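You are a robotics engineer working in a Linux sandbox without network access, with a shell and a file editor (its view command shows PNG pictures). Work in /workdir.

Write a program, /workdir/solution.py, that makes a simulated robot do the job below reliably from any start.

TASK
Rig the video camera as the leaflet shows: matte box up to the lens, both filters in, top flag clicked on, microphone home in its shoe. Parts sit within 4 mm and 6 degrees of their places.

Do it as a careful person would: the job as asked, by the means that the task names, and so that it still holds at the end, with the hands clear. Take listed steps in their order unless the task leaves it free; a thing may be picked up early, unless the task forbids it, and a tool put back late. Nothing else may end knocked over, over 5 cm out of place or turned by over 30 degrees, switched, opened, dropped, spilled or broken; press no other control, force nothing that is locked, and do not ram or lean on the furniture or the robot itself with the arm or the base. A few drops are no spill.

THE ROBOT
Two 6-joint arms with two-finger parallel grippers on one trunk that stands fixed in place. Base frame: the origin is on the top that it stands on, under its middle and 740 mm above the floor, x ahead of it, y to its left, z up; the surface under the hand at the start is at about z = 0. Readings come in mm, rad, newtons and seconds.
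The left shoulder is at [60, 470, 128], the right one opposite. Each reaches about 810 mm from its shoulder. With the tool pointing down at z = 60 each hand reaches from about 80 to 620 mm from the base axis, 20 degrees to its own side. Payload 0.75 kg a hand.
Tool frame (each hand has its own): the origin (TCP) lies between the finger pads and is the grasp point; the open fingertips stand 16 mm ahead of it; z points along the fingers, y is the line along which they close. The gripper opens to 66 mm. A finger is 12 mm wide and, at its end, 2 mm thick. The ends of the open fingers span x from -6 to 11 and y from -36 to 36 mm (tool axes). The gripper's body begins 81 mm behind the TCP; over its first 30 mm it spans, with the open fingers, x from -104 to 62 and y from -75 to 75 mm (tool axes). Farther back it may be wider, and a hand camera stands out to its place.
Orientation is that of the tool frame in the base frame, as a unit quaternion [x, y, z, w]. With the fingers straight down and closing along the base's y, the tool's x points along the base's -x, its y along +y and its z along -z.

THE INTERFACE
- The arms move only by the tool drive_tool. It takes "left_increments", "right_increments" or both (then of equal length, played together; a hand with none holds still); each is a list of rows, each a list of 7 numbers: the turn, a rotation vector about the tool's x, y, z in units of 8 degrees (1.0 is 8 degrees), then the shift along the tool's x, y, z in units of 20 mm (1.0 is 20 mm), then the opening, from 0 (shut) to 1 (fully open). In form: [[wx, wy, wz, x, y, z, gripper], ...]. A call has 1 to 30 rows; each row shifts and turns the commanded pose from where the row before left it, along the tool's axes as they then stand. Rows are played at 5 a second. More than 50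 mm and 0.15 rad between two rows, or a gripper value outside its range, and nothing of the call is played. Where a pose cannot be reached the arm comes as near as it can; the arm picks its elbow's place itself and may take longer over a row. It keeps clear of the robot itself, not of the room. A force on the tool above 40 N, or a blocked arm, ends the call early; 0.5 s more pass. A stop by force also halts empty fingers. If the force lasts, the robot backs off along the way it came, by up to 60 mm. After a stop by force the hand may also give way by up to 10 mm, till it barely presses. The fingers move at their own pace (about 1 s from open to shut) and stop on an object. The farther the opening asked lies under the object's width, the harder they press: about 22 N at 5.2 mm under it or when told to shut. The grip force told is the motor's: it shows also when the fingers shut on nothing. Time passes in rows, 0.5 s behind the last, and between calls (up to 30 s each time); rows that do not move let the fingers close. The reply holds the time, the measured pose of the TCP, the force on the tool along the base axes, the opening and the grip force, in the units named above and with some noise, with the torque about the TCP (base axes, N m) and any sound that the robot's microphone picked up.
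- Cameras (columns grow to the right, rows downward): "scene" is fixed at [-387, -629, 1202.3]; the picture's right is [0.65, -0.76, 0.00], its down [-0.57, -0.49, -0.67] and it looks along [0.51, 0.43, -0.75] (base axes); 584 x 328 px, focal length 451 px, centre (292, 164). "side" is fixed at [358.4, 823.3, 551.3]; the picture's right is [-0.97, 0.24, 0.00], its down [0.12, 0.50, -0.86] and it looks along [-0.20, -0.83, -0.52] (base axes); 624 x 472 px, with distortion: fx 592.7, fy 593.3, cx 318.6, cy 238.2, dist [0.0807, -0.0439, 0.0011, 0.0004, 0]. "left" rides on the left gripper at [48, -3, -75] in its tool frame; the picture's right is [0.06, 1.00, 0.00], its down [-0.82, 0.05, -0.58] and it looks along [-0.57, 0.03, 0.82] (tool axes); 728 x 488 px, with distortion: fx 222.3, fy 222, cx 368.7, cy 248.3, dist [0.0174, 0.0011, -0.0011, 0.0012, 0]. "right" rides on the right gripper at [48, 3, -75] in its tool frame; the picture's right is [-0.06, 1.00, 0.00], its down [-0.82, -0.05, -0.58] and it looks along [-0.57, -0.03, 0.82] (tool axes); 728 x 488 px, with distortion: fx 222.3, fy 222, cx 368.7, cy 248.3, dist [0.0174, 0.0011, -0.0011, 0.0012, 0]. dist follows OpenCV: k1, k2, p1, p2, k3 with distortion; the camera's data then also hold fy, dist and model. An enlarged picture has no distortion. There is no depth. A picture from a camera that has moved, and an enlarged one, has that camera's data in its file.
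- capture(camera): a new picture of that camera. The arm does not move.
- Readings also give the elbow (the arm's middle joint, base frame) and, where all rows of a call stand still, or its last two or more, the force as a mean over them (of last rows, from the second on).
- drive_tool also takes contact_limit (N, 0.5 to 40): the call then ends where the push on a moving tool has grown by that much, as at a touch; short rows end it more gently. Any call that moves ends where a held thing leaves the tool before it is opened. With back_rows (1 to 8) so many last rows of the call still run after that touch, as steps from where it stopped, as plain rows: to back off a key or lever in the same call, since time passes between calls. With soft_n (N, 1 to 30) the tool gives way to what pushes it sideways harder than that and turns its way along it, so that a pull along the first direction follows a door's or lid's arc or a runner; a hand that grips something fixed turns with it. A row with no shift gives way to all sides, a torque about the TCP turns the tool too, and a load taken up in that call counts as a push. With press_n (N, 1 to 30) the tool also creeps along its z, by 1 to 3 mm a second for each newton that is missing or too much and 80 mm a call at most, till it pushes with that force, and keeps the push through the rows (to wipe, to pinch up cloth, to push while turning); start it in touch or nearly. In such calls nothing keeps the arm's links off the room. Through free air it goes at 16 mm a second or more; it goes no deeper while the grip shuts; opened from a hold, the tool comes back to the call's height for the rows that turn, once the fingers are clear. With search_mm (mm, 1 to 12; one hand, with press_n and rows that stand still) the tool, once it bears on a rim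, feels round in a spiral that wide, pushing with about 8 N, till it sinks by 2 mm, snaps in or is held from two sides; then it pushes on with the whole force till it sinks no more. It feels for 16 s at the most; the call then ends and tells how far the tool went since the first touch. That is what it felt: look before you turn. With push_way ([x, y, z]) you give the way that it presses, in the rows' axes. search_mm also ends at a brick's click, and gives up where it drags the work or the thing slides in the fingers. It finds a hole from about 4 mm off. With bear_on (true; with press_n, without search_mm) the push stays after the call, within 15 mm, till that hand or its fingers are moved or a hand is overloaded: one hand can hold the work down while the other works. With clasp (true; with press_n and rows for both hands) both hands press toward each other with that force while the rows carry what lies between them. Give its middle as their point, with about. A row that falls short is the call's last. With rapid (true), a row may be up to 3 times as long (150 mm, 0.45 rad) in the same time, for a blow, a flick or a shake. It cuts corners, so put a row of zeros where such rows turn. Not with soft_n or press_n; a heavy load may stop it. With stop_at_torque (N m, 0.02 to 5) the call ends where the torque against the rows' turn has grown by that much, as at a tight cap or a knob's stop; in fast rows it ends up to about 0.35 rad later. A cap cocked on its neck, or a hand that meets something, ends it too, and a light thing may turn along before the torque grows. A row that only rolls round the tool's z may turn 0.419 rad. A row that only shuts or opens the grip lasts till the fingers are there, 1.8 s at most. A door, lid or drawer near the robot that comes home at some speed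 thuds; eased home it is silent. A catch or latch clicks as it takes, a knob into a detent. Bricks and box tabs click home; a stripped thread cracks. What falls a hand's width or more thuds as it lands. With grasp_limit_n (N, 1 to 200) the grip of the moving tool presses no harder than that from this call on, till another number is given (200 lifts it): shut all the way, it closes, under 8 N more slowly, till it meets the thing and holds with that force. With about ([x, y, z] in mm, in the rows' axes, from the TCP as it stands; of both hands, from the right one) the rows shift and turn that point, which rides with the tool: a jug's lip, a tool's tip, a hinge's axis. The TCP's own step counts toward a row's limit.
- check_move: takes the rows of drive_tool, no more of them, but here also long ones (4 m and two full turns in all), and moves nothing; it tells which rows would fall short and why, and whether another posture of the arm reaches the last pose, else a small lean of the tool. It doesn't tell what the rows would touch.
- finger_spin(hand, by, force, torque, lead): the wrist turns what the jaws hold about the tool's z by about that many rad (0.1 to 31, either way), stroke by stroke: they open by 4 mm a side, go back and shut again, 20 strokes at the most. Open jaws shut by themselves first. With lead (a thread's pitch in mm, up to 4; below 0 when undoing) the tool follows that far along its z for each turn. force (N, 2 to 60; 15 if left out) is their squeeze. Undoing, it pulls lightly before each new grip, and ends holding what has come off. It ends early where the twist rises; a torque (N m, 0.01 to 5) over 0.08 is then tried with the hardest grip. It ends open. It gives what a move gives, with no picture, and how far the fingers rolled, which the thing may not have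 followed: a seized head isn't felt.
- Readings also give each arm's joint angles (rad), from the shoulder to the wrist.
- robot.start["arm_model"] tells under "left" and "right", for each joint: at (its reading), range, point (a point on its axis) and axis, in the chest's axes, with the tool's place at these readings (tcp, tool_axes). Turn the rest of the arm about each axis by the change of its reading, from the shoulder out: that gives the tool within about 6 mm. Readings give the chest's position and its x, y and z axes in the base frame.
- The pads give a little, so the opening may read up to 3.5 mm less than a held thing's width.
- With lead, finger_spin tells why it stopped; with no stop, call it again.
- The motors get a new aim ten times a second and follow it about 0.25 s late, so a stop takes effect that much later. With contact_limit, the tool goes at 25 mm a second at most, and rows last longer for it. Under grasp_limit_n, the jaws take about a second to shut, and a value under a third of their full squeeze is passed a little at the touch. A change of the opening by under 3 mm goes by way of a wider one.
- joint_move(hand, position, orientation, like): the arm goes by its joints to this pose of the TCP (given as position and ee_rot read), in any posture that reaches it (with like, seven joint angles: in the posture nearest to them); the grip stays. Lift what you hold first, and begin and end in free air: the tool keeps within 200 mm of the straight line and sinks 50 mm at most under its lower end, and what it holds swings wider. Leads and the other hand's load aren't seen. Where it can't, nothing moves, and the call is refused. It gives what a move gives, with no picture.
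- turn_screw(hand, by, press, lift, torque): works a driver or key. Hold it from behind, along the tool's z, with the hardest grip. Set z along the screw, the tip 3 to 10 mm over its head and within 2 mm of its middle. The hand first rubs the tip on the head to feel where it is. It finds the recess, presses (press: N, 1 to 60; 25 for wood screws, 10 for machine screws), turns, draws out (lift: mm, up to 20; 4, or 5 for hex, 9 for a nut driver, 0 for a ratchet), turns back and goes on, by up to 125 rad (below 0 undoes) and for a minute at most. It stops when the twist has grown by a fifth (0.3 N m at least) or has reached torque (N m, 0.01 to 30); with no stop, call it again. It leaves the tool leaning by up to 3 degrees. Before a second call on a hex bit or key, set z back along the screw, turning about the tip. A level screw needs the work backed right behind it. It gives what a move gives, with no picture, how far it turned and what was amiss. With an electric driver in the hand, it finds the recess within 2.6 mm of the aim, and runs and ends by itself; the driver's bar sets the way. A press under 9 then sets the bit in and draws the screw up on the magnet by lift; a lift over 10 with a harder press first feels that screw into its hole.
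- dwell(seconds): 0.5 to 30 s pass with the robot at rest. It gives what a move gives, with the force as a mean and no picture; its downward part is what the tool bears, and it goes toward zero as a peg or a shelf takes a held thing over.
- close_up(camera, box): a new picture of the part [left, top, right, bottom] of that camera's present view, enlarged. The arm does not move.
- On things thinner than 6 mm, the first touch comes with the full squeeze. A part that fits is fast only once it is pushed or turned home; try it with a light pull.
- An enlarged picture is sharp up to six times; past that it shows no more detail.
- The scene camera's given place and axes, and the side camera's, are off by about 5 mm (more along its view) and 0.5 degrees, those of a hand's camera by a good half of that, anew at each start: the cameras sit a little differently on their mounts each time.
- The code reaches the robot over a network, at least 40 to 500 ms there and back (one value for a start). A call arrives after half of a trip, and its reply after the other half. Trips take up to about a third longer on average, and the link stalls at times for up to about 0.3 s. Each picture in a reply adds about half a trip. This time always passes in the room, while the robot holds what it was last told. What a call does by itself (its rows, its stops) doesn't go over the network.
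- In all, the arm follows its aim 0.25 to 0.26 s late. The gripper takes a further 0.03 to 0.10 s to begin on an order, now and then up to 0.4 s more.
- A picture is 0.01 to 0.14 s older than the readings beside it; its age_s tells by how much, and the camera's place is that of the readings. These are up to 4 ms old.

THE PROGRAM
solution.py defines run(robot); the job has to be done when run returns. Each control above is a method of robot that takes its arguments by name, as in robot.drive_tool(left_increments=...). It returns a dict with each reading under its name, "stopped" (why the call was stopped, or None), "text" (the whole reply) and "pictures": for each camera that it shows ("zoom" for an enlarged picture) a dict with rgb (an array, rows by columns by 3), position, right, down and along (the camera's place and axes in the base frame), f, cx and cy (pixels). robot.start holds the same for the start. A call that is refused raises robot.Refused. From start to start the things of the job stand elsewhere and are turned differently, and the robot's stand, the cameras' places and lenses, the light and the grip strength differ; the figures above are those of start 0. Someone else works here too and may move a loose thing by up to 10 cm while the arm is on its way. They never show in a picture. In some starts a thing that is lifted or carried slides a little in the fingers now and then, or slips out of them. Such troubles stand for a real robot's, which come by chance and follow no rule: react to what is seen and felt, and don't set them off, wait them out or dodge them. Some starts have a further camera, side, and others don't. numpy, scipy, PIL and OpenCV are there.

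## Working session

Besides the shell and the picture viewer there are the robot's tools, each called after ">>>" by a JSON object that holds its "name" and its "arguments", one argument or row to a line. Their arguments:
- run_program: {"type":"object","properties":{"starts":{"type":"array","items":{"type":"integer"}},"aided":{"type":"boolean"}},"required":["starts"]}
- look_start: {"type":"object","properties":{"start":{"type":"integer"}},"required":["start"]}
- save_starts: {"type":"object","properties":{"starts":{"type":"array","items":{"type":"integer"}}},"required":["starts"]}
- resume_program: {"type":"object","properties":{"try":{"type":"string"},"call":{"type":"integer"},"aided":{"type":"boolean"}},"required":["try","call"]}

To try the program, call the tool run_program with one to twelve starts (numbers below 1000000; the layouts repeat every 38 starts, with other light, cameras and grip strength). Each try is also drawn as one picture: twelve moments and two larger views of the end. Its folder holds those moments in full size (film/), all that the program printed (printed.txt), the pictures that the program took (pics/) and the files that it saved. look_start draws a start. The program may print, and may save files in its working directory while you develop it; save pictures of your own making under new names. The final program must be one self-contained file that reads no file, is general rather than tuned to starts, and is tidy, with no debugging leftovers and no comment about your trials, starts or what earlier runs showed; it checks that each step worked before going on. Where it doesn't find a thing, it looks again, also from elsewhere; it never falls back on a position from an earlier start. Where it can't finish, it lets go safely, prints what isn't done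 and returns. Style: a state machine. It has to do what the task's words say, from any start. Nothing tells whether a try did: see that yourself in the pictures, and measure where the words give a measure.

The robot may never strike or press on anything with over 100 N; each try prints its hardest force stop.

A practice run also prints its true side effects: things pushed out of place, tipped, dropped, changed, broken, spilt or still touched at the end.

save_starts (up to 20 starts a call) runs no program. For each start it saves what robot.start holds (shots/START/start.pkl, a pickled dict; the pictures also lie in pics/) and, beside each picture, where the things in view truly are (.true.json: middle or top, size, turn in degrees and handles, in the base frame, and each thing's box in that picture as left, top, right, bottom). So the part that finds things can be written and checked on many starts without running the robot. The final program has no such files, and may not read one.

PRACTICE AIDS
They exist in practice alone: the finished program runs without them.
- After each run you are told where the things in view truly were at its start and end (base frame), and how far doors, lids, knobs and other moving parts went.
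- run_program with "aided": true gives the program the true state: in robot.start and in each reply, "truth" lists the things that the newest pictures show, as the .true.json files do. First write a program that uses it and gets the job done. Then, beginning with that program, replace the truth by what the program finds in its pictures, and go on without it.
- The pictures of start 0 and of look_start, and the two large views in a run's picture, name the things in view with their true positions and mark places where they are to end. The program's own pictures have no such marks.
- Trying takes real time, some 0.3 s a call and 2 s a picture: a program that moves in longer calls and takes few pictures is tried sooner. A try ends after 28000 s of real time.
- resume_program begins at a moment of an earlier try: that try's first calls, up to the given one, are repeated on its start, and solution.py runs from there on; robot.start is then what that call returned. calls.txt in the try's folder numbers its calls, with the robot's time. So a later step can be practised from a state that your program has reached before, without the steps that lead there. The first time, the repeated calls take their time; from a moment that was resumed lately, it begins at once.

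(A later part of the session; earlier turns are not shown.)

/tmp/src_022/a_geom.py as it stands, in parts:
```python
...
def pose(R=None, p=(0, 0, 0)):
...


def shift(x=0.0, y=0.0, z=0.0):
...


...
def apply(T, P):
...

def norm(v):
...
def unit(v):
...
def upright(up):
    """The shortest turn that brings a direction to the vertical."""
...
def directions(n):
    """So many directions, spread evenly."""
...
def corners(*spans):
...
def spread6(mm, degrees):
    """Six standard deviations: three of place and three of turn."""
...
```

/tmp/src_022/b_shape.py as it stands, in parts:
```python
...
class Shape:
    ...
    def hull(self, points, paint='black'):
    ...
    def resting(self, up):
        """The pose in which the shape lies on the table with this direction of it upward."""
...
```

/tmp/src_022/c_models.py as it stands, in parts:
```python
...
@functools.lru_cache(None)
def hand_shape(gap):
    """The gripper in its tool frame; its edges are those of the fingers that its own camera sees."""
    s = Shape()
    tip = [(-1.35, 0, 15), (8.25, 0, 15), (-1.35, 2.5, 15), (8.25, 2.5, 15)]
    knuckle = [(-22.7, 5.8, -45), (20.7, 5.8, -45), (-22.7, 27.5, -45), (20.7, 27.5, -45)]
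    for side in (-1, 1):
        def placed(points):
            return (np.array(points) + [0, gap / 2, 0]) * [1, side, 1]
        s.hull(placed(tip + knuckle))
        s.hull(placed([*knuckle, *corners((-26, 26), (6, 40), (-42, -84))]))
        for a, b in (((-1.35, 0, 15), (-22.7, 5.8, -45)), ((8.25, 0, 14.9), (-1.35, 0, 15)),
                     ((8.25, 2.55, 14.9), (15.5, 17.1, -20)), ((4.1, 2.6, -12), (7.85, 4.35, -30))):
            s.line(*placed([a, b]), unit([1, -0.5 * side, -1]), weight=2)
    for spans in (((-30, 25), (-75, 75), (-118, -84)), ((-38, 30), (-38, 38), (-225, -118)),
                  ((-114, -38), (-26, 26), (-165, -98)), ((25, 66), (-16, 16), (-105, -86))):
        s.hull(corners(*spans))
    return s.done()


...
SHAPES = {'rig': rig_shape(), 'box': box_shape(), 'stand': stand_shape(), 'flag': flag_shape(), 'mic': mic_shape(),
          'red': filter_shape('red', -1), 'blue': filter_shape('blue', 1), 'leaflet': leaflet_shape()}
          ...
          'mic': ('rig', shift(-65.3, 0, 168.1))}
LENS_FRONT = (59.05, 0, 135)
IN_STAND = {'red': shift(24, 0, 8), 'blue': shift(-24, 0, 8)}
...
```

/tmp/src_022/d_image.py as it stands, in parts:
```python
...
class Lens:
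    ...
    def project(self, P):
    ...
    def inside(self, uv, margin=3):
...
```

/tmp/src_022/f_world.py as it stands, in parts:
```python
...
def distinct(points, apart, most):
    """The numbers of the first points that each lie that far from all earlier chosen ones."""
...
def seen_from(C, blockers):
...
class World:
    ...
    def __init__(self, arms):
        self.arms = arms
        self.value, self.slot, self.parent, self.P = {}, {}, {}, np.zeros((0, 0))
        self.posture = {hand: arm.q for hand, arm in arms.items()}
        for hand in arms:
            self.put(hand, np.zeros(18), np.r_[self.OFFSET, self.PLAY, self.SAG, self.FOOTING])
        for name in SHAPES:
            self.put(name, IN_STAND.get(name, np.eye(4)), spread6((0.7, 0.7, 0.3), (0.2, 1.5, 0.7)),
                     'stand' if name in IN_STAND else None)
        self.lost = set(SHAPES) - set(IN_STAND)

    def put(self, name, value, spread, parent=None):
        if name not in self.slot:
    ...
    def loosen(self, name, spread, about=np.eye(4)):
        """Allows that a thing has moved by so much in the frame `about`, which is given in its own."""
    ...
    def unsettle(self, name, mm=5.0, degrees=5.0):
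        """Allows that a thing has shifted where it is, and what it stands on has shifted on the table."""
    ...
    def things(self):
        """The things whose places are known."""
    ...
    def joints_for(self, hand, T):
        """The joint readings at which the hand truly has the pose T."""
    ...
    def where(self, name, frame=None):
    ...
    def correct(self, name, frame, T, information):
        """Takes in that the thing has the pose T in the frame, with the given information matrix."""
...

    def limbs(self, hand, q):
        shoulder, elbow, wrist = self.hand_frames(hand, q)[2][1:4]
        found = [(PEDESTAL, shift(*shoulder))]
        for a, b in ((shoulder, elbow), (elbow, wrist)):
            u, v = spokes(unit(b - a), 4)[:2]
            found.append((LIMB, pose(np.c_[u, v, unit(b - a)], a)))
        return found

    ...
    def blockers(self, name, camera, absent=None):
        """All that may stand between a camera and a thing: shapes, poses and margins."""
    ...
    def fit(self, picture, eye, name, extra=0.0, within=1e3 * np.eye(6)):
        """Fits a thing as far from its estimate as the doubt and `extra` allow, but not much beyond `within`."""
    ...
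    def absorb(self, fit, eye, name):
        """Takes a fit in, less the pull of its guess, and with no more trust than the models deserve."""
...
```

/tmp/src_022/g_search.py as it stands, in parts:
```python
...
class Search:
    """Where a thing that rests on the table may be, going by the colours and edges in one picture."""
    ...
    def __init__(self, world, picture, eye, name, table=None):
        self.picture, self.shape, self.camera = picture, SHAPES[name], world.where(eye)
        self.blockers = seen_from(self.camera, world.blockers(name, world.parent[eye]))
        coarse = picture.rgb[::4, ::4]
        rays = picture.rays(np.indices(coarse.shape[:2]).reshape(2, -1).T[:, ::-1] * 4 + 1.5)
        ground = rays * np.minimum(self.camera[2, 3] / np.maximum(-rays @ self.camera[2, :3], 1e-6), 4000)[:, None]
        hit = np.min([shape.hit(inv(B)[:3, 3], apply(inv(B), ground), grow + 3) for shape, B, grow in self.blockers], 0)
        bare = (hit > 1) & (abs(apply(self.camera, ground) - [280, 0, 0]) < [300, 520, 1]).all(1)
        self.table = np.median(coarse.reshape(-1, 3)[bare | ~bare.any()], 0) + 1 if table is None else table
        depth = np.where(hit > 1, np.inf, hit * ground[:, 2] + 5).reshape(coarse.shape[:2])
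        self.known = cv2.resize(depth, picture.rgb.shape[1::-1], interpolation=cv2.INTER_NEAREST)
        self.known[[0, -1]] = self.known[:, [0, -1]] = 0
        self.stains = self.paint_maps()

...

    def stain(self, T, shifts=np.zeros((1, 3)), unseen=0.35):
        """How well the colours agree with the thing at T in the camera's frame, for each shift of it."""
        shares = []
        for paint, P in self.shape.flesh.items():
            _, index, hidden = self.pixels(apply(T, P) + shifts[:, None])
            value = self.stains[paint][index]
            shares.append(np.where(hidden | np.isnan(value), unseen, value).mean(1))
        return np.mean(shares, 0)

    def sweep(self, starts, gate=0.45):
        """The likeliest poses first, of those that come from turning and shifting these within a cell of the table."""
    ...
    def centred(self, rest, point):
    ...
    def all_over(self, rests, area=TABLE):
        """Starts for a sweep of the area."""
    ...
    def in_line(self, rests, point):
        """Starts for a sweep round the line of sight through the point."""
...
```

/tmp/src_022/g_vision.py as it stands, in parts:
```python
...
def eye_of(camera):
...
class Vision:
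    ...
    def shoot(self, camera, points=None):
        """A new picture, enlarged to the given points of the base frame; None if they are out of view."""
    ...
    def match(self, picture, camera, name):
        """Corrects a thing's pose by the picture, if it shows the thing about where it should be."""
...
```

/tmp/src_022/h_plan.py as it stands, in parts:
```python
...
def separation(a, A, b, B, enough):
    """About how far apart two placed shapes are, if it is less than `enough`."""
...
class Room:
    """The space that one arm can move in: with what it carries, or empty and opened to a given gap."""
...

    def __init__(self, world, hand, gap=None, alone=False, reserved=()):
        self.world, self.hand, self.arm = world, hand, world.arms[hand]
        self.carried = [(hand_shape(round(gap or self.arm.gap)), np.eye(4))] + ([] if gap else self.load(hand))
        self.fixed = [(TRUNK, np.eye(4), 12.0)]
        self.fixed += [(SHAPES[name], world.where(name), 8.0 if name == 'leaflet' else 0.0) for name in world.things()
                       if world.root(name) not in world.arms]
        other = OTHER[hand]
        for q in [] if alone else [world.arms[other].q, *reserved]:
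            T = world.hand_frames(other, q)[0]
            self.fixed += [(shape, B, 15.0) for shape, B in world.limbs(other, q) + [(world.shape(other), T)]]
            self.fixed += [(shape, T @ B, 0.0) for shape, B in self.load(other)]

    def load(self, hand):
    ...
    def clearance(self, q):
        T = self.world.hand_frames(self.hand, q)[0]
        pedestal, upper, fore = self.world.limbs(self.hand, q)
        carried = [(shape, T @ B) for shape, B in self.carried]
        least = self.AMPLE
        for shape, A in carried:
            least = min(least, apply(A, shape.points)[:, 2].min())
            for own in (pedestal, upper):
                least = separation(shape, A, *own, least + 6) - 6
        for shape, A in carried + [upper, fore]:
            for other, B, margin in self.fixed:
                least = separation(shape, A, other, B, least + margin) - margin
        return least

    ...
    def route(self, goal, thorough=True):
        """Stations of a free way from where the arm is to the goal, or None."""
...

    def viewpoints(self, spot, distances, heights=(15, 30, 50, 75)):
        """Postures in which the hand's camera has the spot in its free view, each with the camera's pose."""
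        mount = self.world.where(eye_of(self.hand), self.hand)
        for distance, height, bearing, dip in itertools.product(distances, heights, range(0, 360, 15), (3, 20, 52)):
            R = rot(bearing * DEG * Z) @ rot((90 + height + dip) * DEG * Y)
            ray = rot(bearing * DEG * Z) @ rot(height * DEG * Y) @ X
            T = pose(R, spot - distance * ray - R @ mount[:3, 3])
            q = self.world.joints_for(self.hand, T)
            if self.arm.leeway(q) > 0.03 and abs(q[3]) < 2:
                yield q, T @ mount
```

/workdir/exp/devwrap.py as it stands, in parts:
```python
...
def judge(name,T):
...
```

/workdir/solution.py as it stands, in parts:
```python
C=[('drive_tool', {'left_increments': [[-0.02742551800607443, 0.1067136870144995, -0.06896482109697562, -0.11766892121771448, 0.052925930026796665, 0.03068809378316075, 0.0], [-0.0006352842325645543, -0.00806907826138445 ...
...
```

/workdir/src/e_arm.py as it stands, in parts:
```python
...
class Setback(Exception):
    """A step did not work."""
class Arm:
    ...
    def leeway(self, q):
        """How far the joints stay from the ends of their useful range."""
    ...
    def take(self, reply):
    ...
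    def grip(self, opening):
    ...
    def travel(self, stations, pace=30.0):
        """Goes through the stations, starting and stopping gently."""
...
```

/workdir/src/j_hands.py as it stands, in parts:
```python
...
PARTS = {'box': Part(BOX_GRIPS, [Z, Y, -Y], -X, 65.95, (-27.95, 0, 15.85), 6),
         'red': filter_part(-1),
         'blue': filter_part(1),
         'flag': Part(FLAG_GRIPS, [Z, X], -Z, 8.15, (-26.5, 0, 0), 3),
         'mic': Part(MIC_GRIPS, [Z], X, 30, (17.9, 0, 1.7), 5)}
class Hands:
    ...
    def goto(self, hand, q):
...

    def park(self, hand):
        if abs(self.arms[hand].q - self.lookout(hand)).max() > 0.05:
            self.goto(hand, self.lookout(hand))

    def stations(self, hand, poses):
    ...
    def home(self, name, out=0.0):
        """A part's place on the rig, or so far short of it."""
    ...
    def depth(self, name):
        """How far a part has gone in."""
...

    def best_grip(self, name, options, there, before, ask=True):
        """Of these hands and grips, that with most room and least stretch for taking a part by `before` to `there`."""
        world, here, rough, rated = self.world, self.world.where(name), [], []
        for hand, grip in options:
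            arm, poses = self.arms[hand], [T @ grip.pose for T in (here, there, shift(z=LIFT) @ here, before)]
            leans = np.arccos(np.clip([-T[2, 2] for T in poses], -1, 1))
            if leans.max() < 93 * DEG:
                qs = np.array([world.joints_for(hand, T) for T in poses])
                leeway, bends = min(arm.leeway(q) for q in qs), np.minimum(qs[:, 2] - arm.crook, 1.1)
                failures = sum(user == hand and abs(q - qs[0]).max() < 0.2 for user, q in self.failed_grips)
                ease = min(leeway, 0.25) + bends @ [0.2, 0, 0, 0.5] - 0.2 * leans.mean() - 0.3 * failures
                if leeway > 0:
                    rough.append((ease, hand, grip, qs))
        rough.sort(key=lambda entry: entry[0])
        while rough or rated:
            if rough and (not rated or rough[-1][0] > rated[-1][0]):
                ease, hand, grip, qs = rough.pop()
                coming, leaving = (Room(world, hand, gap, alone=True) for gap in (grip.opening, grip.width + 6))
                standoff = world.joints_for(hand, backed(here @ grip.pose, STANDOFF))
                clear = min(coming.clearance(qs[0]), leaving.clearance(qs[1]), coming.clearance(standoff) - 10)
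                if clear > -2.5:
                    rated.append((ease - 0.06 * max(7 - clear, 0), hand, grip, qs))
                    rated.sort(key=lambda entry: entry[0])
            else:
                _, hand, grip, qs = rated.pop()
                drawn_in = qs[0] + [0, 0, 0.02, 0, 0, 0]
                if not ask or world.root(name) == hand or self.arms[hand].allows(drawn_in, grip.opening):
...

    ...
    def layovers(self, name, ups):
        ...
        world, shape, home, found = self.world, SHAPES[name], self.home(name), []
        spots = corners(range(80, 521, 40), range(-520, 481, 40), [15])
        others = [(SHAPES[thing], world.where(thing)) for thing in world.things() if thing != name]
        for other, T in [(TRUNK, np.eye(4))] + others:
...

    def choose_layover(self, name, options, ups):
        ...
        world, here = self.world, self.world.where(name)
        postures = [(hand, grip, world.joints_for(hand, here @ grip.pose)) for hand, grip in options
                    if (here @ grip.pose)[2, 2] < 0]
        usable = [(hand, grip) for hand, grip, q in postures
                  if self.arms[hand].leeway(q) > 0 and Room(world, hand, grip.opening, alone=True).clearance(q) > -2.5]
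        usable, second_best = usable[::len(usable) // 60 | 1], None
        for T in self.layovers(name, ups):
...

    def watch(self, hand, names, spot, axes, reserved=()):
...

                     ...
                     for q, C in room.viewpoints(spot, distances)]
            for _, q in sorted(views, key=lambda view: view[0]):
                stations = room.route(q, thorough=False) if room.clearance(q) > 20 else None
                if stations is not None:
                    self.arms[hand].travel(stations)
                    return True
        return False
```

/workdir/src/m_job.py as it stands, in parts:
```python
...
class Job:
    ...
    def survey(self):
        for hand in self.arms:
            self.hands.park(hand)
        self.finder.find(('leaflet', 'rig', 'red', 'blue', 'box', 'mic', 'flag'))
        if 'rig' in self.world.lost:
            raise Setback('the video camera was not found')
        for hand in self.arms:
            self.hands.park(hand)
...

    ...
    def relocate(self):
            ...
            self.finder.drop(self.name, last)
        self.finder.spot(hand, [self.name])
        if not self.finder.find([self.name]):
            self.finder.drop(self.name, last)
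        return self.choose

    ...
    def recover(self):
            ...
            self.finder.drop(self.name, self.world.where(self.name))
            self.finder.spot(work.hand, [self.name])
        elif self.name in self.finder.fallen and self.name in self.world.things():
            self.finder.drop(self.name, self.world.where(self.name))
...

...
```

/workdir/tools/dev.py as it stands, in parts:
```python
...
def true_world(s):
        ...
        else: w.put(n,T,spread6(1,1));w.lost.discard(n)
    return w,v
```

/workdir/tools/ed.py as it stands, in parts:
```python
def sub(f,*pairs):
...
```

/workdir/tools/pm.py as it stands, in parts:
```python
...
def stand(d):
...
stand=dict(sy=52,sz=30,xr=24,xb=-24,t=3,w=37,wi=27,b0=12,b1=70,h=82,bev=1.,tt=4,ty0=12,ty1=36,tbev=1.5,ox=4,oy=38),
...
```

```bash
cd /workdir; cat > src/k_find.py <<'E'
# ----------------------------------------------------------------- finding

class Finder:
    """Finds things whose places are not known."""

    LOOKOUTS = ((20, 200), (65, 200), (-20, 200), (45, 360), (0, 340), (80, 320))

    def __init__(self, hands):
        self.hands, self.world, self.vision = hands, hands.world, hands.vision
        self.fallen, self.traced = {}, []

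    def lose(self, name):
        """The thing, with all that it stands in or bears, is elsewhere on the table."""
        self.world.lost.add(self.world.root(name))

    def drop(self, name, last):
        """The part has come loose at that pose, and may lie any way up."""
        self.world.put(name, last, spread6(80, 20))
        self.fallen[name] = last
        self.lose(name)

    def rests(self, name):
        """The likely ways for a thing to lie, and at what heights."""
        if name not in self.fallen:
            return [self.world.where(name, self.world.root(name))]
        levels = (0, 160) if self.fallen[name][2, 3] > 120 else (0,)
        return [shift(z=level) @ SHAPES[name].resting(up) for up in (Z, X, -X, Y, -Y, -Z) for level in levels]

    def lodgings(self, name):
        """The poses that a part can have in its opening, and in the stand."""
        part, shape = PARTS[name], SHAPES[name]
        poses = [self.hands.home(name, out) for out in np.arange(0, part.slide - part.bite, 12)]
        if name in IN_STAND and 'stand' in self.world.things():
            poses += [self.world.where('stand') @ place for place in IN_STAND.values()]
        return poses

    def suppose(self, name, T):
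        """Puts a thing, with all that it stands in or bears, at T, and leaves open what the table does not fix."""
        world, root = self.world, self.world.root(name)
        B = T @ world.where(root, name)
        world.put(root, B, np.zeros(6))
        spread = spread6((80, 80, 40), 20) if root in self.fallen else spread6((80, 80, 0.4), (0.05, 0.05, 20))
        world.loosen(root, spread, pose(B[:3, :3].T, SHAPES[root].middle))
        world.lost.discard(root)

    def trials(self, search, poses, mm, degrees):
        """Fits of the thing, one near each of the poses."""
        fits = []
        for T in poses:
            self.suppose(search.name, T)
            ray = apply(inv(T), search.camera[:3, 3]) - search.shape.middle
            within = np.c_[np.diag(spread6(mm, degrees)), np.r_[0.01 * mm * ray, 0, 0, 0]]
            fits.append(self.world.fit(search.picture, search.eye, search.name, within=within))
            self.lose(search.name)
        return fits

    def accept(self, search, fit):
        self.suppose(search.name, search.camera @ fit.guess)
        self.world.absorb(fit, search.eye, search.name)

    def examine(self, camera, name, middle, table):
        """Enlarges a place and takes the thing to stand there if one pose of it clearly fits."""
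        shape = SHAPES[name]
        picture = self.vision.shoot(camera, middle + (shape.reach + 35) * directions(30))
        if picture is None:
            return False
        search = Search(self.world, picture, eye_of(camera), name, table)
        poses = search.sweep(search.in_line(self.rests(name), middle))
        good = [fit for fit in self.trials(search, search.varied(poses, 5), 3 + 0.05 * shape.reach, 5)
                if fit.quality > (0.62 if name in ('rig', 'box') else 0.7) and fit.share > 0.55
                and search.stain(fit.T, unseen=0.6)[0] > 0.55]
        if good:
            self.accept(search, max(good, key=lambda fit: fit.merit + 0.2 * search.stain(fit.T)[0]))
        return bool(good)

    def borne(self, name, T):
        """Whether a part at T would touch something, and go through nothing."""
        shape = SHAPES[name]
        gaps = [separation(shape, T, other, B, 20) for other, B, _ in self.world.blockers(name, None)]
        return -10 < min(apply(T, shape.points)[:, 2].min(), *gaps) < 9

    def hunches(self, search, point, known):
        """Fits of a fallen part near a place, the best first: by a search, and from poses that it is known to take."""
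        name, shape = search.name, search.shape
        starts = search.in_line(self.rests(name), point) + [search.centred(upright(up), point) for up in directions(90)]
        found = self.trials(search, search.varied(search.sweep(starts, 0.4), 10), 3 + 0.05 * shape.reach, 7)
        known = [T for T in known if norm(apply(T, shape.middle) - point) < 100]
        fits = self.trials(search, known, 2.5, 2) + [fit for fit in found if self.borne(name, search.camera @ fit.T)]
        say('HUNCH', search.eye, name, point.round(), *['%.2f,%.2f,%.2f,n%d%s:%s' % (f.quality, search.tint(f.T), f.share, f.count, '' if f in fits else '!', judge(name, search.camera @ f.T)) for f in sorted(set(fits + found), key=lambda fit: (0.45 - fit.quality) * fit.share ** 0.4)[:5]])  # DEV
        return sorted((fit for fit in fits if fit.quality > 0.58 and fit.count > 50 and search.tint(fit.T) > 0.55),
                      key=lambda fit: (0.45 - fit.quality) * fit.share ** 0.4)

    def trace(self, name, point):
        """Looks for a fallen part at a place, from close by and from one side after another, till two views agree."""
        world, shape, eyes, earlier = self.world, SHAPES[name], [], []
        if any(norm(point - other) < 50 for other in self.traced):
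            return False
        self.traced.append(point)
        for _ in range(4):
            hand = self.hands.overlook(point, shape.reach, eyes)
            if hand is None:
                break
            table = Search(world, self.vision.shoot(hand), eye_of(hand), name).table
            picture = self.vision.shoot(hand, point + (shape.reach + 45) * directions(30))
            for other in world.things():
                world.unsettle(world.root(other), 0.7, 0.4)
                self.vision.match(picture, hand, other)
            search = Search(world, picture, eye_of(hand), name, table)
            fits = self.hunches(search, point, earlier + self.lodgings(name))
            if not fits:
                break
            best = search.camera @ fits[0].T
            if fits[0].quality > 0.66 and any(norm(apply(T - best, shape.points)).max() < 9 for T in earlier):
                self.accept(search, fits[0])
                world.ground(name)
                return True
            earlier += search.varied([search.camera @ fit.T for fit in fits], 3)
            eyes.append(search.camera[:3, 3])
            point = apply(best, shape.middle)
        return False

    def spot(self, camera, names):
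        """Looks for those of the things that are lost, beginning with one camera as it stands."""
        for name in names:
            if name in self.world.things():
                continue
            search = Search(self.world, self.vision.shoot(camera), eye_of(camera), name)
            poses = search.sweep(search.all_over(self.rests(name)))
            middles = np.array([apply(T, search.shape.middle) for T in poses])
            for point in middles[distinct(middles, 70, 2)]:
                if self.trace(name, point) if name in self.fallen else self.examine(camera, name, point, search.table):
                    break

    def landing(self, name):
        """Where a part would be if it had fallen straight down."""
        last = apply(self.fallen[name], SHAPES[name].middle)
        path = np.linspace(last, last * [1, 1, 0], 30)
        solid = np.any([SHAPES[other].depth(apply(inv(self.world.where(other)), path)) > -10
                        for other in self.world.things()], 0) | (path[:, 2] < 25)
        return path[solid.argmax()]

    def find(self, names, hands=tuple(OTHER)):
        """Looks for lost things where they fell, with the fixed cameras, then with these hands from place to place."""
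        self.traced = []
        for name in set(names) & set(self.fallen) - set(self.world.things()):
            self.trace(name, self.landing(name))
        for camera in self.vision.fixed:
            self.spot(camera, names)
        for lookout, hand in itertools.product(self.LOOKOUTS, hands):
            if set(names) <= set(self.world.things()):
                break
            if self.hands.visit(Room(self.world, hand), [self.hands.lookout(hand, *lookout)]):
                self.spot(hand, names)
        return set(names) <= set(self.world.things())


E
PYTHONPATH=tools python3 - <<'E'
from ed import *
sub('src/k_find.py',"        part, shape = PARTS[name], SHAPES[name]\n        poses = [self.hands.home","        part = PARTS[name]\n        poses = [self.hands.home",
"""            self.trace(name, self.landing(name))
""","""            if not self.trace(name, self.landing(name)):
                self.hands.park(*hands)
""")
sub('src/g_search.py',"        self.picture, self.shape, self.camera = picture, SHAPES[name], world.where(eye)\n","        self.picture, self.eye, self.camera = picture, eye, world.where(eye)\n        self.name, self.shape = name, SHAPES[name]\n",
"unseen=0.35):","unseen=0.35, weight=1.0):",
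"""            shares.append(np.where(hidden | np.isnan(value), unseen, value).mean(1))
        return np.mean(shares, 0)
""","""            hidden |= np.isnan(value)
            shares.append(np.average(np.where(hidden, unseen, value), 1, np.where(hidden, weight, 1)))
        return np.mean(shares, 0)

    def tint(self, T):
        \"\"\"How well the colours agree with as much of the thing as shows.\"\"\"
        return self.stain(T, unseen=0.6, weight=0.05)[0]

    def varied(self, poses, most):
        \"\"\"The first few of the poses that differ.\"\"\"
        marks = np.array([apply(T, corners(*zip(self.shape.low, self.shape.high))).ravel() for T in poses])
        return [poses[k] for k in distinct(marks, 1.2 * self.shape.reach, most)]
""")
sub('src/f_world.py','''    def limbs(self, hand, q):''','''    def ground(self, name):
        """Takes in that a thing whose lowest point is near the table lies on it."""
        T, points = self.where(name), SHAPES[name].points
        lowest = points[apply(T, points)[:, 2].argmin()]
        height, rise = apply(T, lowest)[2], np.r_[T[2, :3], np.cross(lowest, T[2, :3])]
        if height < 5:
            self.correct(name, None, shift(z=-height) @ T, np.outer(rise, rise))

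    def limbs(self, hand, q):''',
"        self.lost = set(SHAPES) - set(IN_STAND)\n","        self.lost = set(SHAPES) - set(IN_STAND)\n        self.bench = np.array([(-1e3, -1e3), (1e3, 1e3)])\n")
sub('src/h_plan.py',"            least = min(least, apply(A, shape.points)[:, 2].min())\n","            P = apply(A, shape.points)\n            least = min(least, P[:, 2].min(), (self.world.bench[1] - P[:, :2]).min())\n",
"distances, heights=(15, 30, 50, 75)):","distances):","product(distances, heights,","product(distances, (15, 30, 50, 75),")
sub('src/c_models.py',"LENS_FRONT = ","# The table's near right and far left corners, from the rig in its middle; walls meet at the far one.\nBENCH = np.array([(-370, -590), (390, 590)])\nLENS_FRONT = ")
sub('src/j_hands.py','''    def park(self, hand):
        if abs(self.arms[hand].q - self.lookout(hand)).max() > 0.05:
            self.goto(hand, self.lookout(hand))
''','''    def park(self, *hands):
        for hand in hands:
            if abs(self.arms[hand].q - self.lookout(hand)).max() > 0.05:
                self.goto(hand, self.lookout(hand))

    def visit(self, room, postures):
        """Takes the first of the postures that an arm can reach with ample room; tells whether there was one."""
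        for q in postures:
            stations = room.route(q, thorough=False) if room.clearance(q) > 20 else None
            if stations is not None:
                room.arm.travel(stations)
                return True
        return False
''',
'''        spots = corners(range(80, 521, 40), range(-520, 481, 40), [15])
''','''        spots = corners(range(80, 521, 40), range(-480, 481, 40), [15])
        spots = spots[((spots[:, :2] > world.bench[0] + 130) & (spots[:, :2] < world.bench[1] - 150)).all(1)]
''','''            for _, q in sorted(views, key=lambda view: view[0]):
                stations = room.route(q, thorough=False) if room.clearance(q) > 20 else None
                if stations is not None:
                    self.arms[hand].travel(stations)
                    return True
        return False
''','''            if self.visit(room, [q for _, q in sorted(views, key=lambda view: view[0])]):
                return True
        return False

    def overlook(self, spot, radius, eyes):
        """Brings a hand to where its camera has a free view round a spot, unlike that from earlier eyes; tells which."""
        world = self.world
        around = spot + radius * directions(40) * [1, 1, 0.3]

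        def fault(C, blockers):
            P = apply(inv(C), around)
            free = self.vision.lens[hand].inside(self.vision.lens[hand].project(P))
            for shape, B, grow in seen_from(C, blockers) + [(world.shape(hand), world.where(hand, eye_of(hand)), 1)]:
                free &= shape.hit(inv(B)[:3, 3], apply(inv(B), P), grow) > 1
            ray = C[:3, 3] - spot
            alike = any(unit(ray) @ unit(eye - spot) > 0.87 for eye in eyes)
            return alike - free.mean() - 0.2 * unit(ray)[2] + 0.001 * norm(ray)

        for hand in sorted(self.arms, key=lambda hand: norm(spot - self.arms[hand].shoulder)):
            self.park(OTHER[hand])
            room, others = Room(world, hand), world.blockers(None, None, hand)
            views = sorted(room.viewpoints(spot, 1.5 * radius + np.array([130, 210, 300])), key=lambda view: fault(view[1], others))
            if self.visit(room, [q for q, _ in views]):
                return hand
        return None
''')
sub('src/m_job.py','''        for hand in self.arms:
            self.hands.park(hand)
        self.finder.find(('leaflet', 'rig', 'red', 'blue', 'box', 'mic', 'flag'))
        if 'rig' in self.world.lost:
            raise Setback('the video camera was not found')
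''','''        self.hands.park(*self.arms)
        if not self.finder.find(['leaflet', 'rig']) and 'rig' in self.world.lost:
            raise Setback('the video camera was not found')
        if self.work is None:
            self.world.bench = self.world.where('rig')[:2, 3] + BENCH
        self.finder.find(['red', 'blue', 'box', 'mic', 'flag'])
''','''        for hand in self.arms:
            self.hands.park(hand)
        options''','''        self.hands.park(*self.arms)
        options''','''        for hand in self.arms:
            self.hands.park(hand)
        return self.report''','''        self.hands.park(*self.arms)
        return self.report''',
'''            self.finder.spot(work.hand, [self.name])
''','''            self.finder.find([self.name])
''','''        self.finder.spot(hand, [self.name])
''','''        if self.name not in self.finder.fallen:
            self.finder.spot(hand, [self.name])
''')
E
python3 tools/grips.py $(seq 0 37) | cut -c1-200 | awk -F'|' '{s=substr($1,1,3); for(i=1;i<=5;i++){match($i,/c ?-?[0-9]+/); s=s" "substr($i,RSTART,RLENGTH)}; printf "%s; ", s}'
```

```text
 0  c 1 c 8 c 4 c 4 c10;  1  c 1 c 8 c 3 c 3 c10;  2  c 1 c 8 c 8 c 5 c10;  3  c 1 c 8 c 8 c 5 c10;  4  c 1 c 8 c 3 c 3 c10;  5  c 1 c 8 c 3 c 3 c10;  6  c 1 c 8 c 3 c 3 c 9;  7  c 1 c 8 c 3 c 3 c10;  8  c 1 c 8 c 3 c 3 c10;  9  c 1 c 8 c 3 c 3 c10; 10  c 1 c 8 c 2 c 4 c10; 11  c 1 c 8 c 4 c 4 c 7; 12  c 1 c 8 c 2 c 4 c 9; 13  c 1 c 8 c 3 c 3 c10; 14  c 1 c 8 c 3 c 4 c10; 15  c 1 c 8 c 2 c 4 c10; 16  c 1 c 8 c 4 c 4 c10; 17  c 1 c 8 c 2 c 4 c11; 18  c 1 c 8 c 8 c 4 c10; 19  c 1 c 8 c 2 c 5 c 8; 20  c 1 c 8 c 8 c 4 c 9; 21  c-1 c 8 c 3 c 4 c10; 22  c 1 c 8 c 3 c 3 c10; 23  c 1 c 8 c 3 c 3 c10; 24  c 1 c 8 c 3 c 3 c10; 25  c 1 c 8 c 3 c 3 c10; 26  c 1 c 8 c 3 c 3 c10; 27  c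 1 c 8 c 2 c 4 c11; 28  c 1 c 8 c 2 c 4 c10; 29  c 1 c 8 c 3 c 3 c10; 30  c 1 c 8 c 8 c 4 c10; 31  c 1 c 8 c 3 c 4 c10; 32  c 1 c 8 c 8 c 5 c10; 33  c 1 c 8 c 3 c 1 c10; 34  c 1 c 8 c 3 c 4 c10; 35  c 1 c 8 c 3 c 4 c10; 36  c 1 c 8 c 3 c 4 c10; 37  c 1 c 8 c 3 c 3 c10; 
```

```bash
cd /workdir; sed -i 's/    return w,v$/    w.bench=w.where("rig")[:2,3]+BENCH\n    return w,v/' tools/dev.py; python3 tools/grips.py $(seq 0 37) | sed 's/ [0-9.]*s$//' > /tmp/g0.txt; PYTHONPATH=tools python3 - <<'E'
from ed import *
sub('src/c_models.py','''def hand_shape(gap):
    """The gripper in its tool frame; its edges are those of the fingers that its own camera sees."""''','''def hand_shape(gap, padding=0):
    """The gripper in its tool frame, with its body padded; its edges are those that its own camera sees."""''',
"        s.hull(corners(*spans))\n","        s.hull(corners(*np.add(spans, (-padding, padding))))\n")
sub('src/h_plan.py',"        self.carried = [(hand_shape(round(gap or self.arm.gap)), np.eye(4))] + ([] if gap else self.load(hand))\n",
"        self.carried = [(hand_shape(gap, 7), np.eye(4))] if gap else [(world.shape(hand), np.eye(4)), *self.load(hand)]\n")
E
python3 tools/grips.py $(seq 0 37) | sed 's/ [0-9.]*s$//' > /tmp/g1.txt; python3 - <<'E'
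for a,b in zip(open('/tmp/g0.txt'),open('/tmp/g1.txt')):
    for i,(x,y) in enumerate(zip(a.split('|'),b.split('|'))):
        if x.split('c')[0]!=y.split('c')[0]: print(a[:3],i,x.strip(),'->',y.strip())
E
```

```text
 0  3 r  8 r0 b1.8,1.15 l0.19 c 4 -> r  4 r0 b1.8,1.07 l0.18 c 4
 0  4 l 12 r0 b1.5,1.70 l0.24 c10 -> l 23 r15 b1.8,1.45 l0.38 c 9
 2  1 r 40 r0 b0.8,1.77 l0.42 c 8 -> r 36 r0 b0.7,1.72 l0.37 c 7
 2  2 r 56 r0 b0.7,1.93 l0.28 c 8 -> r 52 r0 b0.6,1.88 l0.25 c 8
 6  4 l  0 r0 b2.0,1.33 l0.55 c 9 -> l  6 r0 b2.1,1.40 l0.58 c 8
10  2 l 60 r0 b2.2,0.77 l0.24 c 2 -> l 56 r0 b2.2,0.66 l0.16 c 2
11  4 l 12 r0 b2.4,1.70 l0.40 c 7 -> l 15 r15 b2.2,1.66 l0.59 c 9
12  1 r 44 r0 b0.6,1.74 l0.29 c 8 -> l 48 r0 b2.3,0.65 l0.25 c 8
12  2 l 60 r0 b2.4,0.77 l0.34 c 2 -> l 56 r0 b2.4,0.66 l0.36 c 2
13  4 l  6 r0 b1.8,1.26 l0.44 c10 -> l 12 r0 b1.8,1.19 l0.33 c10
14  3 r  4 r0 b1.9,1.16 l0.59 c 4 -> r  8 r0 b2.0,1.23 l0.50 c 4
16  2 l 24 r0 b2.3,1.04 l0.51 c 4 -> l 16 r0 b2.2,0.84 l0.54 c 6
16  3 r  0 r0 b1.9,1.08 l0.53 c 4 -> r  4 r0 b1.9,1.16 l0.62 c 4
17  4 l 15 r15 b1.9,1.12 l0.25 c11 -> l 16 r15 b1.9,1.18 l0.30 c10
18  3 r 12 r0 b2.4,1.69 l0.41 c 4 -> r 16 r0 b2.4,1.75 l0.36 c 3
19  2 l 60 r0 b1.0,0.89 l0.41 c 2 -> l 56 r0 b1.0,0.80 l0.43 c 2
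19  4 l  6 r0 b2.5,1.06 l0.29 c 8 -> l 23 r15 b2.4,1.12 l0.39 c10
20  1 r 48 r0 b0.9,1.79 l0.33 c 8 -> r 44 r0 b0.7,1.74 l0.35 c 8
20  2 r 56 r0 b0.6,1.82 l0.24 c 8 -> r 52 r0 b0.5,1.77 l0.19 c 8
23  4 l  0 r0 b2.1,1.35 l0.49 c10 -> l  6 r0 b2.2,1.42 l0.53 c10
24  3 r 16 r0 b2.6,1.05 l0.26 c 3 -> r 20 r0 b2.6,1.09 l0.25 c 3
27  2 l 60 r0 b2.3,0.89 l0.42 c 2 -> l 56 r0 b2.3,0.80 l0.43 c 2
28  2 l 60 r0 b1.6,0.89 l0.42 c 2 -> l 56 r0 b1.6,0.80 l0.47 c 2
30  4 l  0 r0 b2.0,1.18 l0.48 c10 -> l  6 r0 b2.0,1.08 l0.34 c10
31  3 r  8 r0 b2.5,0.88 l0.26 c 4 -> r 12 r0 b2.6,0.93 l0.24 c 4
32  1 r 40 r0 b0.7,1.56 l0.35 c 8 -> l 48 r0 b1.0,0.98 l0.43 c 8
33  4 l 12 r0 b1.8,1.49 l0.58 c10 -> l 15 r15 b2.1,1.51 l0.35 c11
35  3 r  0 r0 b1.7,1.09 l0.53 c 4 -> r  8 r0 b1.8,1.23 l0.55 c 4
```

```bash
cd /workdir; PYTHONPATH=tools python3 - <<'E'
from ed import *
sub('src/h_plan.py',"        self.carried = [(hand_shape(gap, 7), np.eye(4))] if gap else [(world.shape(hand), np.eye(4)), *self.load(hand)]\n",
"        self.carried = [(hand_shape(round(gap or self.arm.gap), padding), np.eye(4))] + ([] if gap else self.load(hand))\n",
"gap=None, alone=False,","gap=None, padding=0, alone=False,")
sub('src/j_hands.py','''    def best_grip(''','''    def gets_at(self, hand, grip, q):
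        """Whether the open hand has room in that posture: its fingers barely, its body with some to spare."""
        room = Room(self.world, hand, grip.opening, padding=7, alone=True)
        return self.arms[hand].leeway(q) > 0 and room.clearance(q) > -2.5

    def best_grip(''',"                if clear > -2.5:\n","                if clear > -2.5 and self.gets_at(hand, grip, qs[0]):\n",
'''        postures = [(hand, grip, world.joints_for(hand, here @ grip.pose)) for hand, grip in options
                    if (here @ grip.pose)[2, 2] < 0]
        usable = [(hand, grip) for hand, grip, q in postures
                  if self.arms[hand].leeway(q) > 0 and Room(world, hand, grip.opening, alone=True).clearance(q) > -2.5]
''','''        usable = [(hand, grip) for hand, grip in options
                  if (here @ grip.pose)[2, 2] < 0 and self.gets_at(hand, grip, world.joints_for(hand, here @ grip.pose))]
''')
E
python3 tools/grips.py $(seq 0 37) | sed 's/ [0-9.]*s$//' > /tmp/g1.txt; diff /tmp/g0.txt /tmp/g1.txt; tools/build.sh exp/devwrap.py exp/job.py exp/slips.py
```

```text
12c12
< 11 r  0 r0 b1.5,1.34 l0.56 c 1 | l 28 r0 b1.8,1.12 l0.55 c 8 | l 28 r0 b1.9,1.01 l0.27 c 4 | r  8 r0 b2.4,1.11 l0.37 c 4 | l 12 r0 b2.4,1.70 l0.40 c 7
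---
> 11 r  0 r0 b1.5,1.34 l0.56 c 1 | l 28 r0 b1.8,1.12 l0.55 c 8 | l 28 r0 b1.9,1.01 l0.27 c 4 | r  8 r0 b2.4,1.11 l0.37 c 4 | l 15 r15 b2.2,1.66 l0.59 c11
2308 solution.py
```

>>> {"name": "run_program", "arguments": {
  "starts": [71,54,0,12,22,34],
  "aided": true
}}

```text
start 71: the program ran to its end; ended at 811 s after 394 calls; force stops 0; side effects: none; picture: runs/026_start71/film.png
truly, at the start (base frame, mm): matte box middle [145.0, -162.0, 75.0], turned -142.0 degrees; red filter middle [500.0, 295.0, 61.0], turned -105.0 degrees; blue filter middle [512.0, 342.0, 61.0], turned -105.0 degrees; orange microphone middle [305.0, 261.0, 22.0], turned -157.0 degrees; top flag middle [136.0, -325.0, 8.0], turned 112.0 degrees; video camera middle [318.0, 70.0, 88.0], turned -90.0 degrees; leaflet middle [523.0, 2.0, 133.0], turned -89.0 degrees; filter stand middle [506.0, 318.0, 15.0], turned -105.0 degrees
truly, at the end (base frame, mm): matte box middle [318.0, -19.0, 97.0], turned -90.0 degrees; red filter middle [318.0, 1.0, 136.0], turned -90.0 degrees; blue filter middle [396.0, 239.0, 12.0], turned -151.0 degrees; orange microphone middle [305.0, 261.0, 22.0], turned -157.0 degrees; top flag middle [136.0, -325.0, 8.0], turned 112.0 degrees; video camera middle [318.0, 70.0, 88.0], turned -90.0 degrees; filter stand middle [505.0, 318.0, 15.0], turned -105.0 degrees
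carry: SIM red [103] +Z1(480,292,155)
  [131] +Y0(322,337,37) 5/-0/-1 l8 lean60 >+Z0(120,200,53)
  [150] +Z1(119,199,53) 8/1/-1 r26 lean47 >fit
carry: SIM red [167] +Z1(161,150,167)
  [187] +Z0(163,153,53) 5/0/-0 r26 lean40 >fit
carry: SIM blue [278] +Z5(458,258,228)
plan: there is no way to grip the blue filter and set it down better
plan: there is no way to grip the blue filter and set it down better
plan: there is no way to grip the blue filter and set it down better
plan: there is no way to grip the blue filter and set it down better
plan: there is no way to grip the blue filter and set it down better
plan: there is no way to grip the blue filter and set it down better
plan: there is no way to grip the blue filter and set it down better
plan: there is no way to grip the blue filter and set it down better
plan: there is no way to grip the blue filter and set it down better
Not in place: blue filter, top flag, microphone
box b0 0.4>0.2; red b0 0.9>1.1

start 54: the program ran to its end; ended at 1552 s after 554 calls; force stops 0; side effects: none; picture: runs/026_start54/film.png
truly, at the start (base frame, mm): matte box middle [64.0, -135.0, 75.0], turned 157.0 degrees; red filter middle [268.0, 301.0, 61.0], turned -67.0 degrees; blue filter middle [249.0, 346.0, 61.0], turned -67.0 degrees; orange microphone middle [133.0, 335.0, 22.0], turned -80.0 degrees; top flag middle [164.0, -140.0, 8.0], turned -1.0 degrees; filter stand middle [258.0, 324.0, 15.0], turned -67.0 degrees; video camera middle [118.0, 70.0, 88.0], turned -90.0 degrees; leaflet middle [371.0, -9.0, 133.0], turned -90.0 degrees
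truly, at the end (base frame, mm): matte box middle [118.0, -18.0, 97.0], turned -90.0 degrees; red filter middle [409.0, 226.0, 6.0], turned -90.0 degrees; blue filter middle [248.0, 347.0, 61.0], turned -66.0 degrees; orange microphone middle [133.0, 335.0, 22.0], turned -80.0 degrees; top flag middle [164.0, -140.0, 8.0], turned -1.0 degrees; filter stand middle [258.0, 325.0, 15.0], turned -66.0 degrees; video camera middle [118.0, 70.0, 88.0], turned -90.0 degrees
carry: SIM red [118] +Z1(269,258,165)
  [157] -Z28(416,269,43) 11/-0/-1 l26 lean48 >-X0(240,480,4)
choose: the red filter or the video camera was not found
choose: the red filter or the video camera was not found
choose: the red filter or the video camera was not found
plan: there is no way to grip the red filter and set it down better
plan: there is no way to grip the red filter and set it down better
plan: there is no way to grip the red filter and set it down better
plan: there is no way to grip the red filter and set it down better
plan: there is no way to grip the red filter and set it down better
Not in place: red filter, blue filter, top flag, microphone
box b1 0.3>0.6; RELOC

start 0: the program ran to its end; ended at 891 s after 394 calls; force stops 0; side effects: none; picture: runs/026_start0/film.png
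truly, at the start (base frame, mm): matte box middle [185.0, -155.0, 75.0], turned 160.0 degrees; red filter middle [310.0, 344.0, 61.0], turned -118.0 degrees; blue filter middle [333.0, 387.0, 61.0], turned -118.0 degrees; orange microphone middle [342.0, 211.0, 22.0], turned 107.0 degrees; top flag middle [386.0, -307.0, 8.0], turned 42.0 degrees; video camera middle [218.0, 70.0, 88.0], turned -90.0 degrees; filter stand middle [322.0, 366.0, 15.0], turned -118.0 degrees; leaflet middle [498.0, 4.0, 133.0], turned -90.0 degrees
truly, at the end (base frame, mm): matte box middle [218.0, -19.0, 97.0], turned -90.0 degrees; red filter middle [218.0, 1.0, 136.0], turned -90.0 degrees; blue filter middle [251.0, 266.0, 4.0], turned 30.0 degrees; orange microphone middle [342.0, 211.0, 22.0], turned 107.0 degrees; top flag middle [386.0, -307.0, 8.0], turned 42.0 degrees; filter stand middle [319.0, 367.0, 15.0], turned -117.0 degrees; video camera middle [218.0, 70.0, 88.0], turned -90.0 degrees
carry: SIM red [105] +Z8(296,93,263)
  [129] -X0(345,19,4) 2/-0/115 r26 lean54 >+Z0(160,-160,53)
  [153] +Z0(161,-161,53) 2/0/-0 r26 lean28 >fit
carry: SIM red [168] +Z0(165,-147,112)
  [208] +Y0(60,-165,37) 1/-0/-1 r8 lean75 >+Z0(160,-160,53)
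  [229] +Z1(163,-161,53) 1/1/-1 r26 lean29 >fit
carry: SIM blue [340] +Z3(355,352,135)
  [361] -X1(251,265,4) 1/1/105 l26 lean11 >+Z0(240,-200,53)
set_down: no free way for the left arm
set_down: no free way for the left arm
set_down: no free way for the left arm
set_down: no free way for the left arm
set_down: no free way for the left arm
set_down: no free way for the left arm
set_down: no free way for the left arm
set_down: no free way for the left arm
set_down: no free way for the left arm
set_down: no free way for the left arm
set_down: no free way for the left arm
set_down: no free way for the left arm
set_down: no free way for the left arm
set_down: no free way for the left arm
set_down: no free way for the left arm
Not in place: blue filter, top flag, microphone
box b0 0.6>0.5; red b0 -0.0>1.8; box b0 1.5>1.1

start 12: the program ran to its end; ended at 2035 s after 943 calls; force stops 0; side effects: none; picture: runs/026_start12/film.png
truly, at the start (base frame, mm): matte box middle [66.0, -213.0, 75.0], turned 151.0 degrees; red filter middle [280.0, 183.0, 61.0], turned -75.0 degrees; blue filter middle [267.0, 229.0, 61.0], turned -75.0 degrees; orange microphone middle [123.0, 119.0, 22.0], turned 128.0 degrees; top flag middle [237.0, -319.0, 8.0], turned 100.0 degrees; video camera middle [268.0, -80.0, 88.0], turned -90.0 degrees; filter stand middle [274.0, 206.0, 15.0], turned -75.0 degrees; leaflet middle [536.0, -272.0, 133.0], turned -91.0 degrees
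truly, at the end (base frame, mm): matte box middle [268.0, -167.0, 97.0], turned -90.0 degrees; red filter middle [272.0, 211.0, 69.0], turned -75.0 degrees; blue filter middle [266.0, 233.0, 61.0], turned -75.0 degrees; orange microphone middle [123.0, 119.0, 22.0], turned 128.0 degrees; top flag middle [237.0, -319.0, 8.0], turned 100.0 degrees; filter stand middle [274.0, 206.0, 15.0], turned -75.0 degrees; leaflet middle [536.0, -272.0, 133.0], turned -91.0 degrees; video camera middle [268.0, -80.0, 88.0], turned -90.0 degrees
carry: SIM red [116] +Z0(279,183,106)
choose: the red filter or the video camera was not found
choose: the red filter or the video camera was not found
choose: the red filter or the video camera was not found
choose: the red filter or the video camera was not found
choose: the red filter or the video camera was not found
choose: the red filter or the video camera was not found
choose: the red filter or the video camera was not found
choose: the red filter or the video camera was not found
choose: the red filter or the video camera was not found
Not in place: red filter, blue filter, top flag, microphone
box b0 0.4>0.2

start 22: the program ran to its end; ended at 1324 s after 540 calls; force stops 0; side effects: none; picture: runs/026_start22/film.png
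truly, at the start (base frame, mm): matte box middle [148.0, 16.0, 75.0], turned 158.0 degrees; red filter middle [477.0, 266.0, 61.0], turned -63.0 degrees; blue filter middle [455.0, 309.0, 61.0], turned -63.0 degrees; orange microphone middle [304.0, 343.0, 22.0], turned -84.0 degrees; top flag middle [215.0, -284.0, 8.0], turned 115.0 degrees; video camera middle [318.0, 70.0, 88.0], turned -90.0 degrees; filter stand middle [466.0, 288.0, 15.0], turned -63.0 degrees; leaflet middle [511.0, -161.0, 133.0], turned -91.0 degrees
truly, at the end (base frame, mm): matte box middle [318.0, -17.0, 97.0], turned -90.0 degrees; red filter middle [518.0, 123.0, 37.0], turned -80.0 degrees; blue filter middle [455.0, 309.0, 61.0], turned -63.0 degrees; orange microphone middle [304.0, 343.0, 22.0], turned -84.0 degrees; top flag middle [215.0, -284.0, 8.0], turned 115.0 degrees; video camera middle [318.0, 70.0, 88.0], turned -90.0 degrees; filter stand middle [467.0, 287.0, 15.0], turned -64.0 degrees; leaflet middle [511.0, -161.0, 133.0], turned -91.0 degrees
carry: SIM red [114] +Z2(418,107,285)
plan: there is no way to grip the red filter and set it down better
plan: there is no way to grip the red filter and set it down better
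plan: there is no way to grip the red filter and set it down better
plan: there is no way to grip the red filter and set it down better
plan: there is no way to grip the red filter and set it down better
plan: there is no way to grip the red filter and set it down better
plan: there is no way to grip the red filter and set it down better
plan: there is no way to grip the red filter and set it down better
plan: there is no way to grip the red filter and set it down better
Not in place: red filter, blue filter, top flag, microphone
box b0 0.2>0.2

start 34: the program ran to its end; ended at 7534 s after 3128 calls; force stops 2, the hardest at 43 N; side effects: none; picture: runs/026_start34/film.png
truly, at the start (base frame, mm): matte box middle [324.0, -214.0, 75.0], turned -82.0 degrees; red filter middle [251.0, 299.0, 61.0], turned -120.0 degrees; blue filter middle [275.0, 340.0, 61.0], turned -120.0 degrees; orange microphone middle [411.0, 201.0, 22.0], turned 37.0 degrees; top flag middle [256.0, -371.0, 8.0], turned -130.0 degrees; video camera middle [268.0, 20.0, 88.0], turned -90.0 degrees; filter stand middle [263.0, 320.0, 15.0], turned -120.0 degrees; leaflet middle [538.0, -137.0, 133.0], turned -93.0 degrees
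truly, at the end (base frame, mm): matte box middle [268.0, -68.0, 97.0], turned -90.0 degrees; red filter middle [268.0, -48.0, 136.0], turned -90.0 degrees; blue filter middle [268.0, -61.0, 136.0], turned -90.0 degrees; orange microphone middle [286.0, 111.0, 181.0], turned -90.0 degrees; top flag middle [268.0, -111.0, 172.0], turned -90.0 degrees; filter stand middle [263.0, 320.0, 15.0], turned -120.0 degrees; video camera middle [268.0, 20.0, 88.0], turned -90.0 degrees; leaflet middle [538.0, -137.0, 133.0], turned -93.0 degrees
190] +Y4(252,-167,34) 14/-1/-180 r8 lean29 >+Z0(120,-160,53)
  [201] +Y3(247,-162,34) 10/0/-180 r8 lean45 >+Z0(120,-160,53)
  [212] +Y2(247,-161,34) 8/0/-179 r8 lean30 >+Z0(120,-160,53)
  [223] +Y2(247,-160,34) 7/0/-179 r8 lean45 >+Z0(120,-160,53)
  [234] +Y2(247,-159,34) 7/0/-179 r8 lean45 >+Z0(120,-160,53)
set_down: stopped in row 26 (right hand): the force on the tool passed its limit at 43 N (the readings are from after the stop); the commanded pose is now the measured one
set_down: stopped in row 29 (right hand): the force on the tool passed its limit at 41 N (the readings are from after the stop); the commanded pose is now the measured one
  [267] +Z4(123,-157,77) 29/4/-172 r26 lean28 >fit
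grasp: the red filter is not held as it should be
  [289] +Z0(113,-145,53) 3/0/1 r26 lean24 >fit
carry: SIM blue [376] +Z9(294,108,258)
plan: there is no way to grip the blue filter and set it down better
  [408] +X0(413,78,3) 3/0/-162 l26 lean42 >+X0(80,160,4)
  [432] +X0(86,160,2) 4/-0/-106 l26 lean10 >+Z0(400,440,53)
  [457] +Z0(404,437,52) 70/-90/177 l26 lean32 >fit
  [474] +X0(413,491,5) 4/-0/168 l26 lean2 >+X0(120,-160,4)
  [500] +X0(129,-160,8) 8/0/-148 r26 lean22 >fit
carry: SIM blue [518] +X17(111,-159,138)
  [533] +X1(116,-175,3) 3/0/175 r26 lean22 >fit
carry: SIM flag [625] +Z1(319,-173,190)
  [640] +Z0(319,-171,7) 4/0/1 r42 lean12 >fit
carry: SIM mic [712] +Z1(409,179,126)
  [741] -Y9(355,234,13) 2/-1/1 l23 lean9 >fit
insert: stopped in row 19 (left hand): the held thing left the tool; the commanded pose is now the measured one
  [796] -Y8(408,180,13) 4/-0/0 l23 lean9 >fit
insert: stopped in row 23 (left hand): the held thing left the tool; the commanded pose is now the measured one
  [854] +Z30(275,108,191) 5/30/0 l23 lean32 >fit
insert: the microphone does not go in
insert: the microphone does not go in
insert: the microphone does not go in
insert: the microphone does not go in
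insert: the microphone does not go in
insert: the microphone does not go in
insert: the microphone does not go in
insert: the microphone does not go in
insert: the microphone does not go in
insert: the microphone does not go in
set_down: there is no way to grip the microphone and set it down better
set_down: there is no way to grip the microphone and set it down better
set_down: there is no way to grip the microphone and set it down better
Not in place: microphone
box b0 0.1>0.2; RELOC; RELOC; RELOC; RELOC; RELOC; red b0 -1.0>1.5; RELOC; blue b0 0.6>0.9; RELOC; flag b0 0.8>0.3
```

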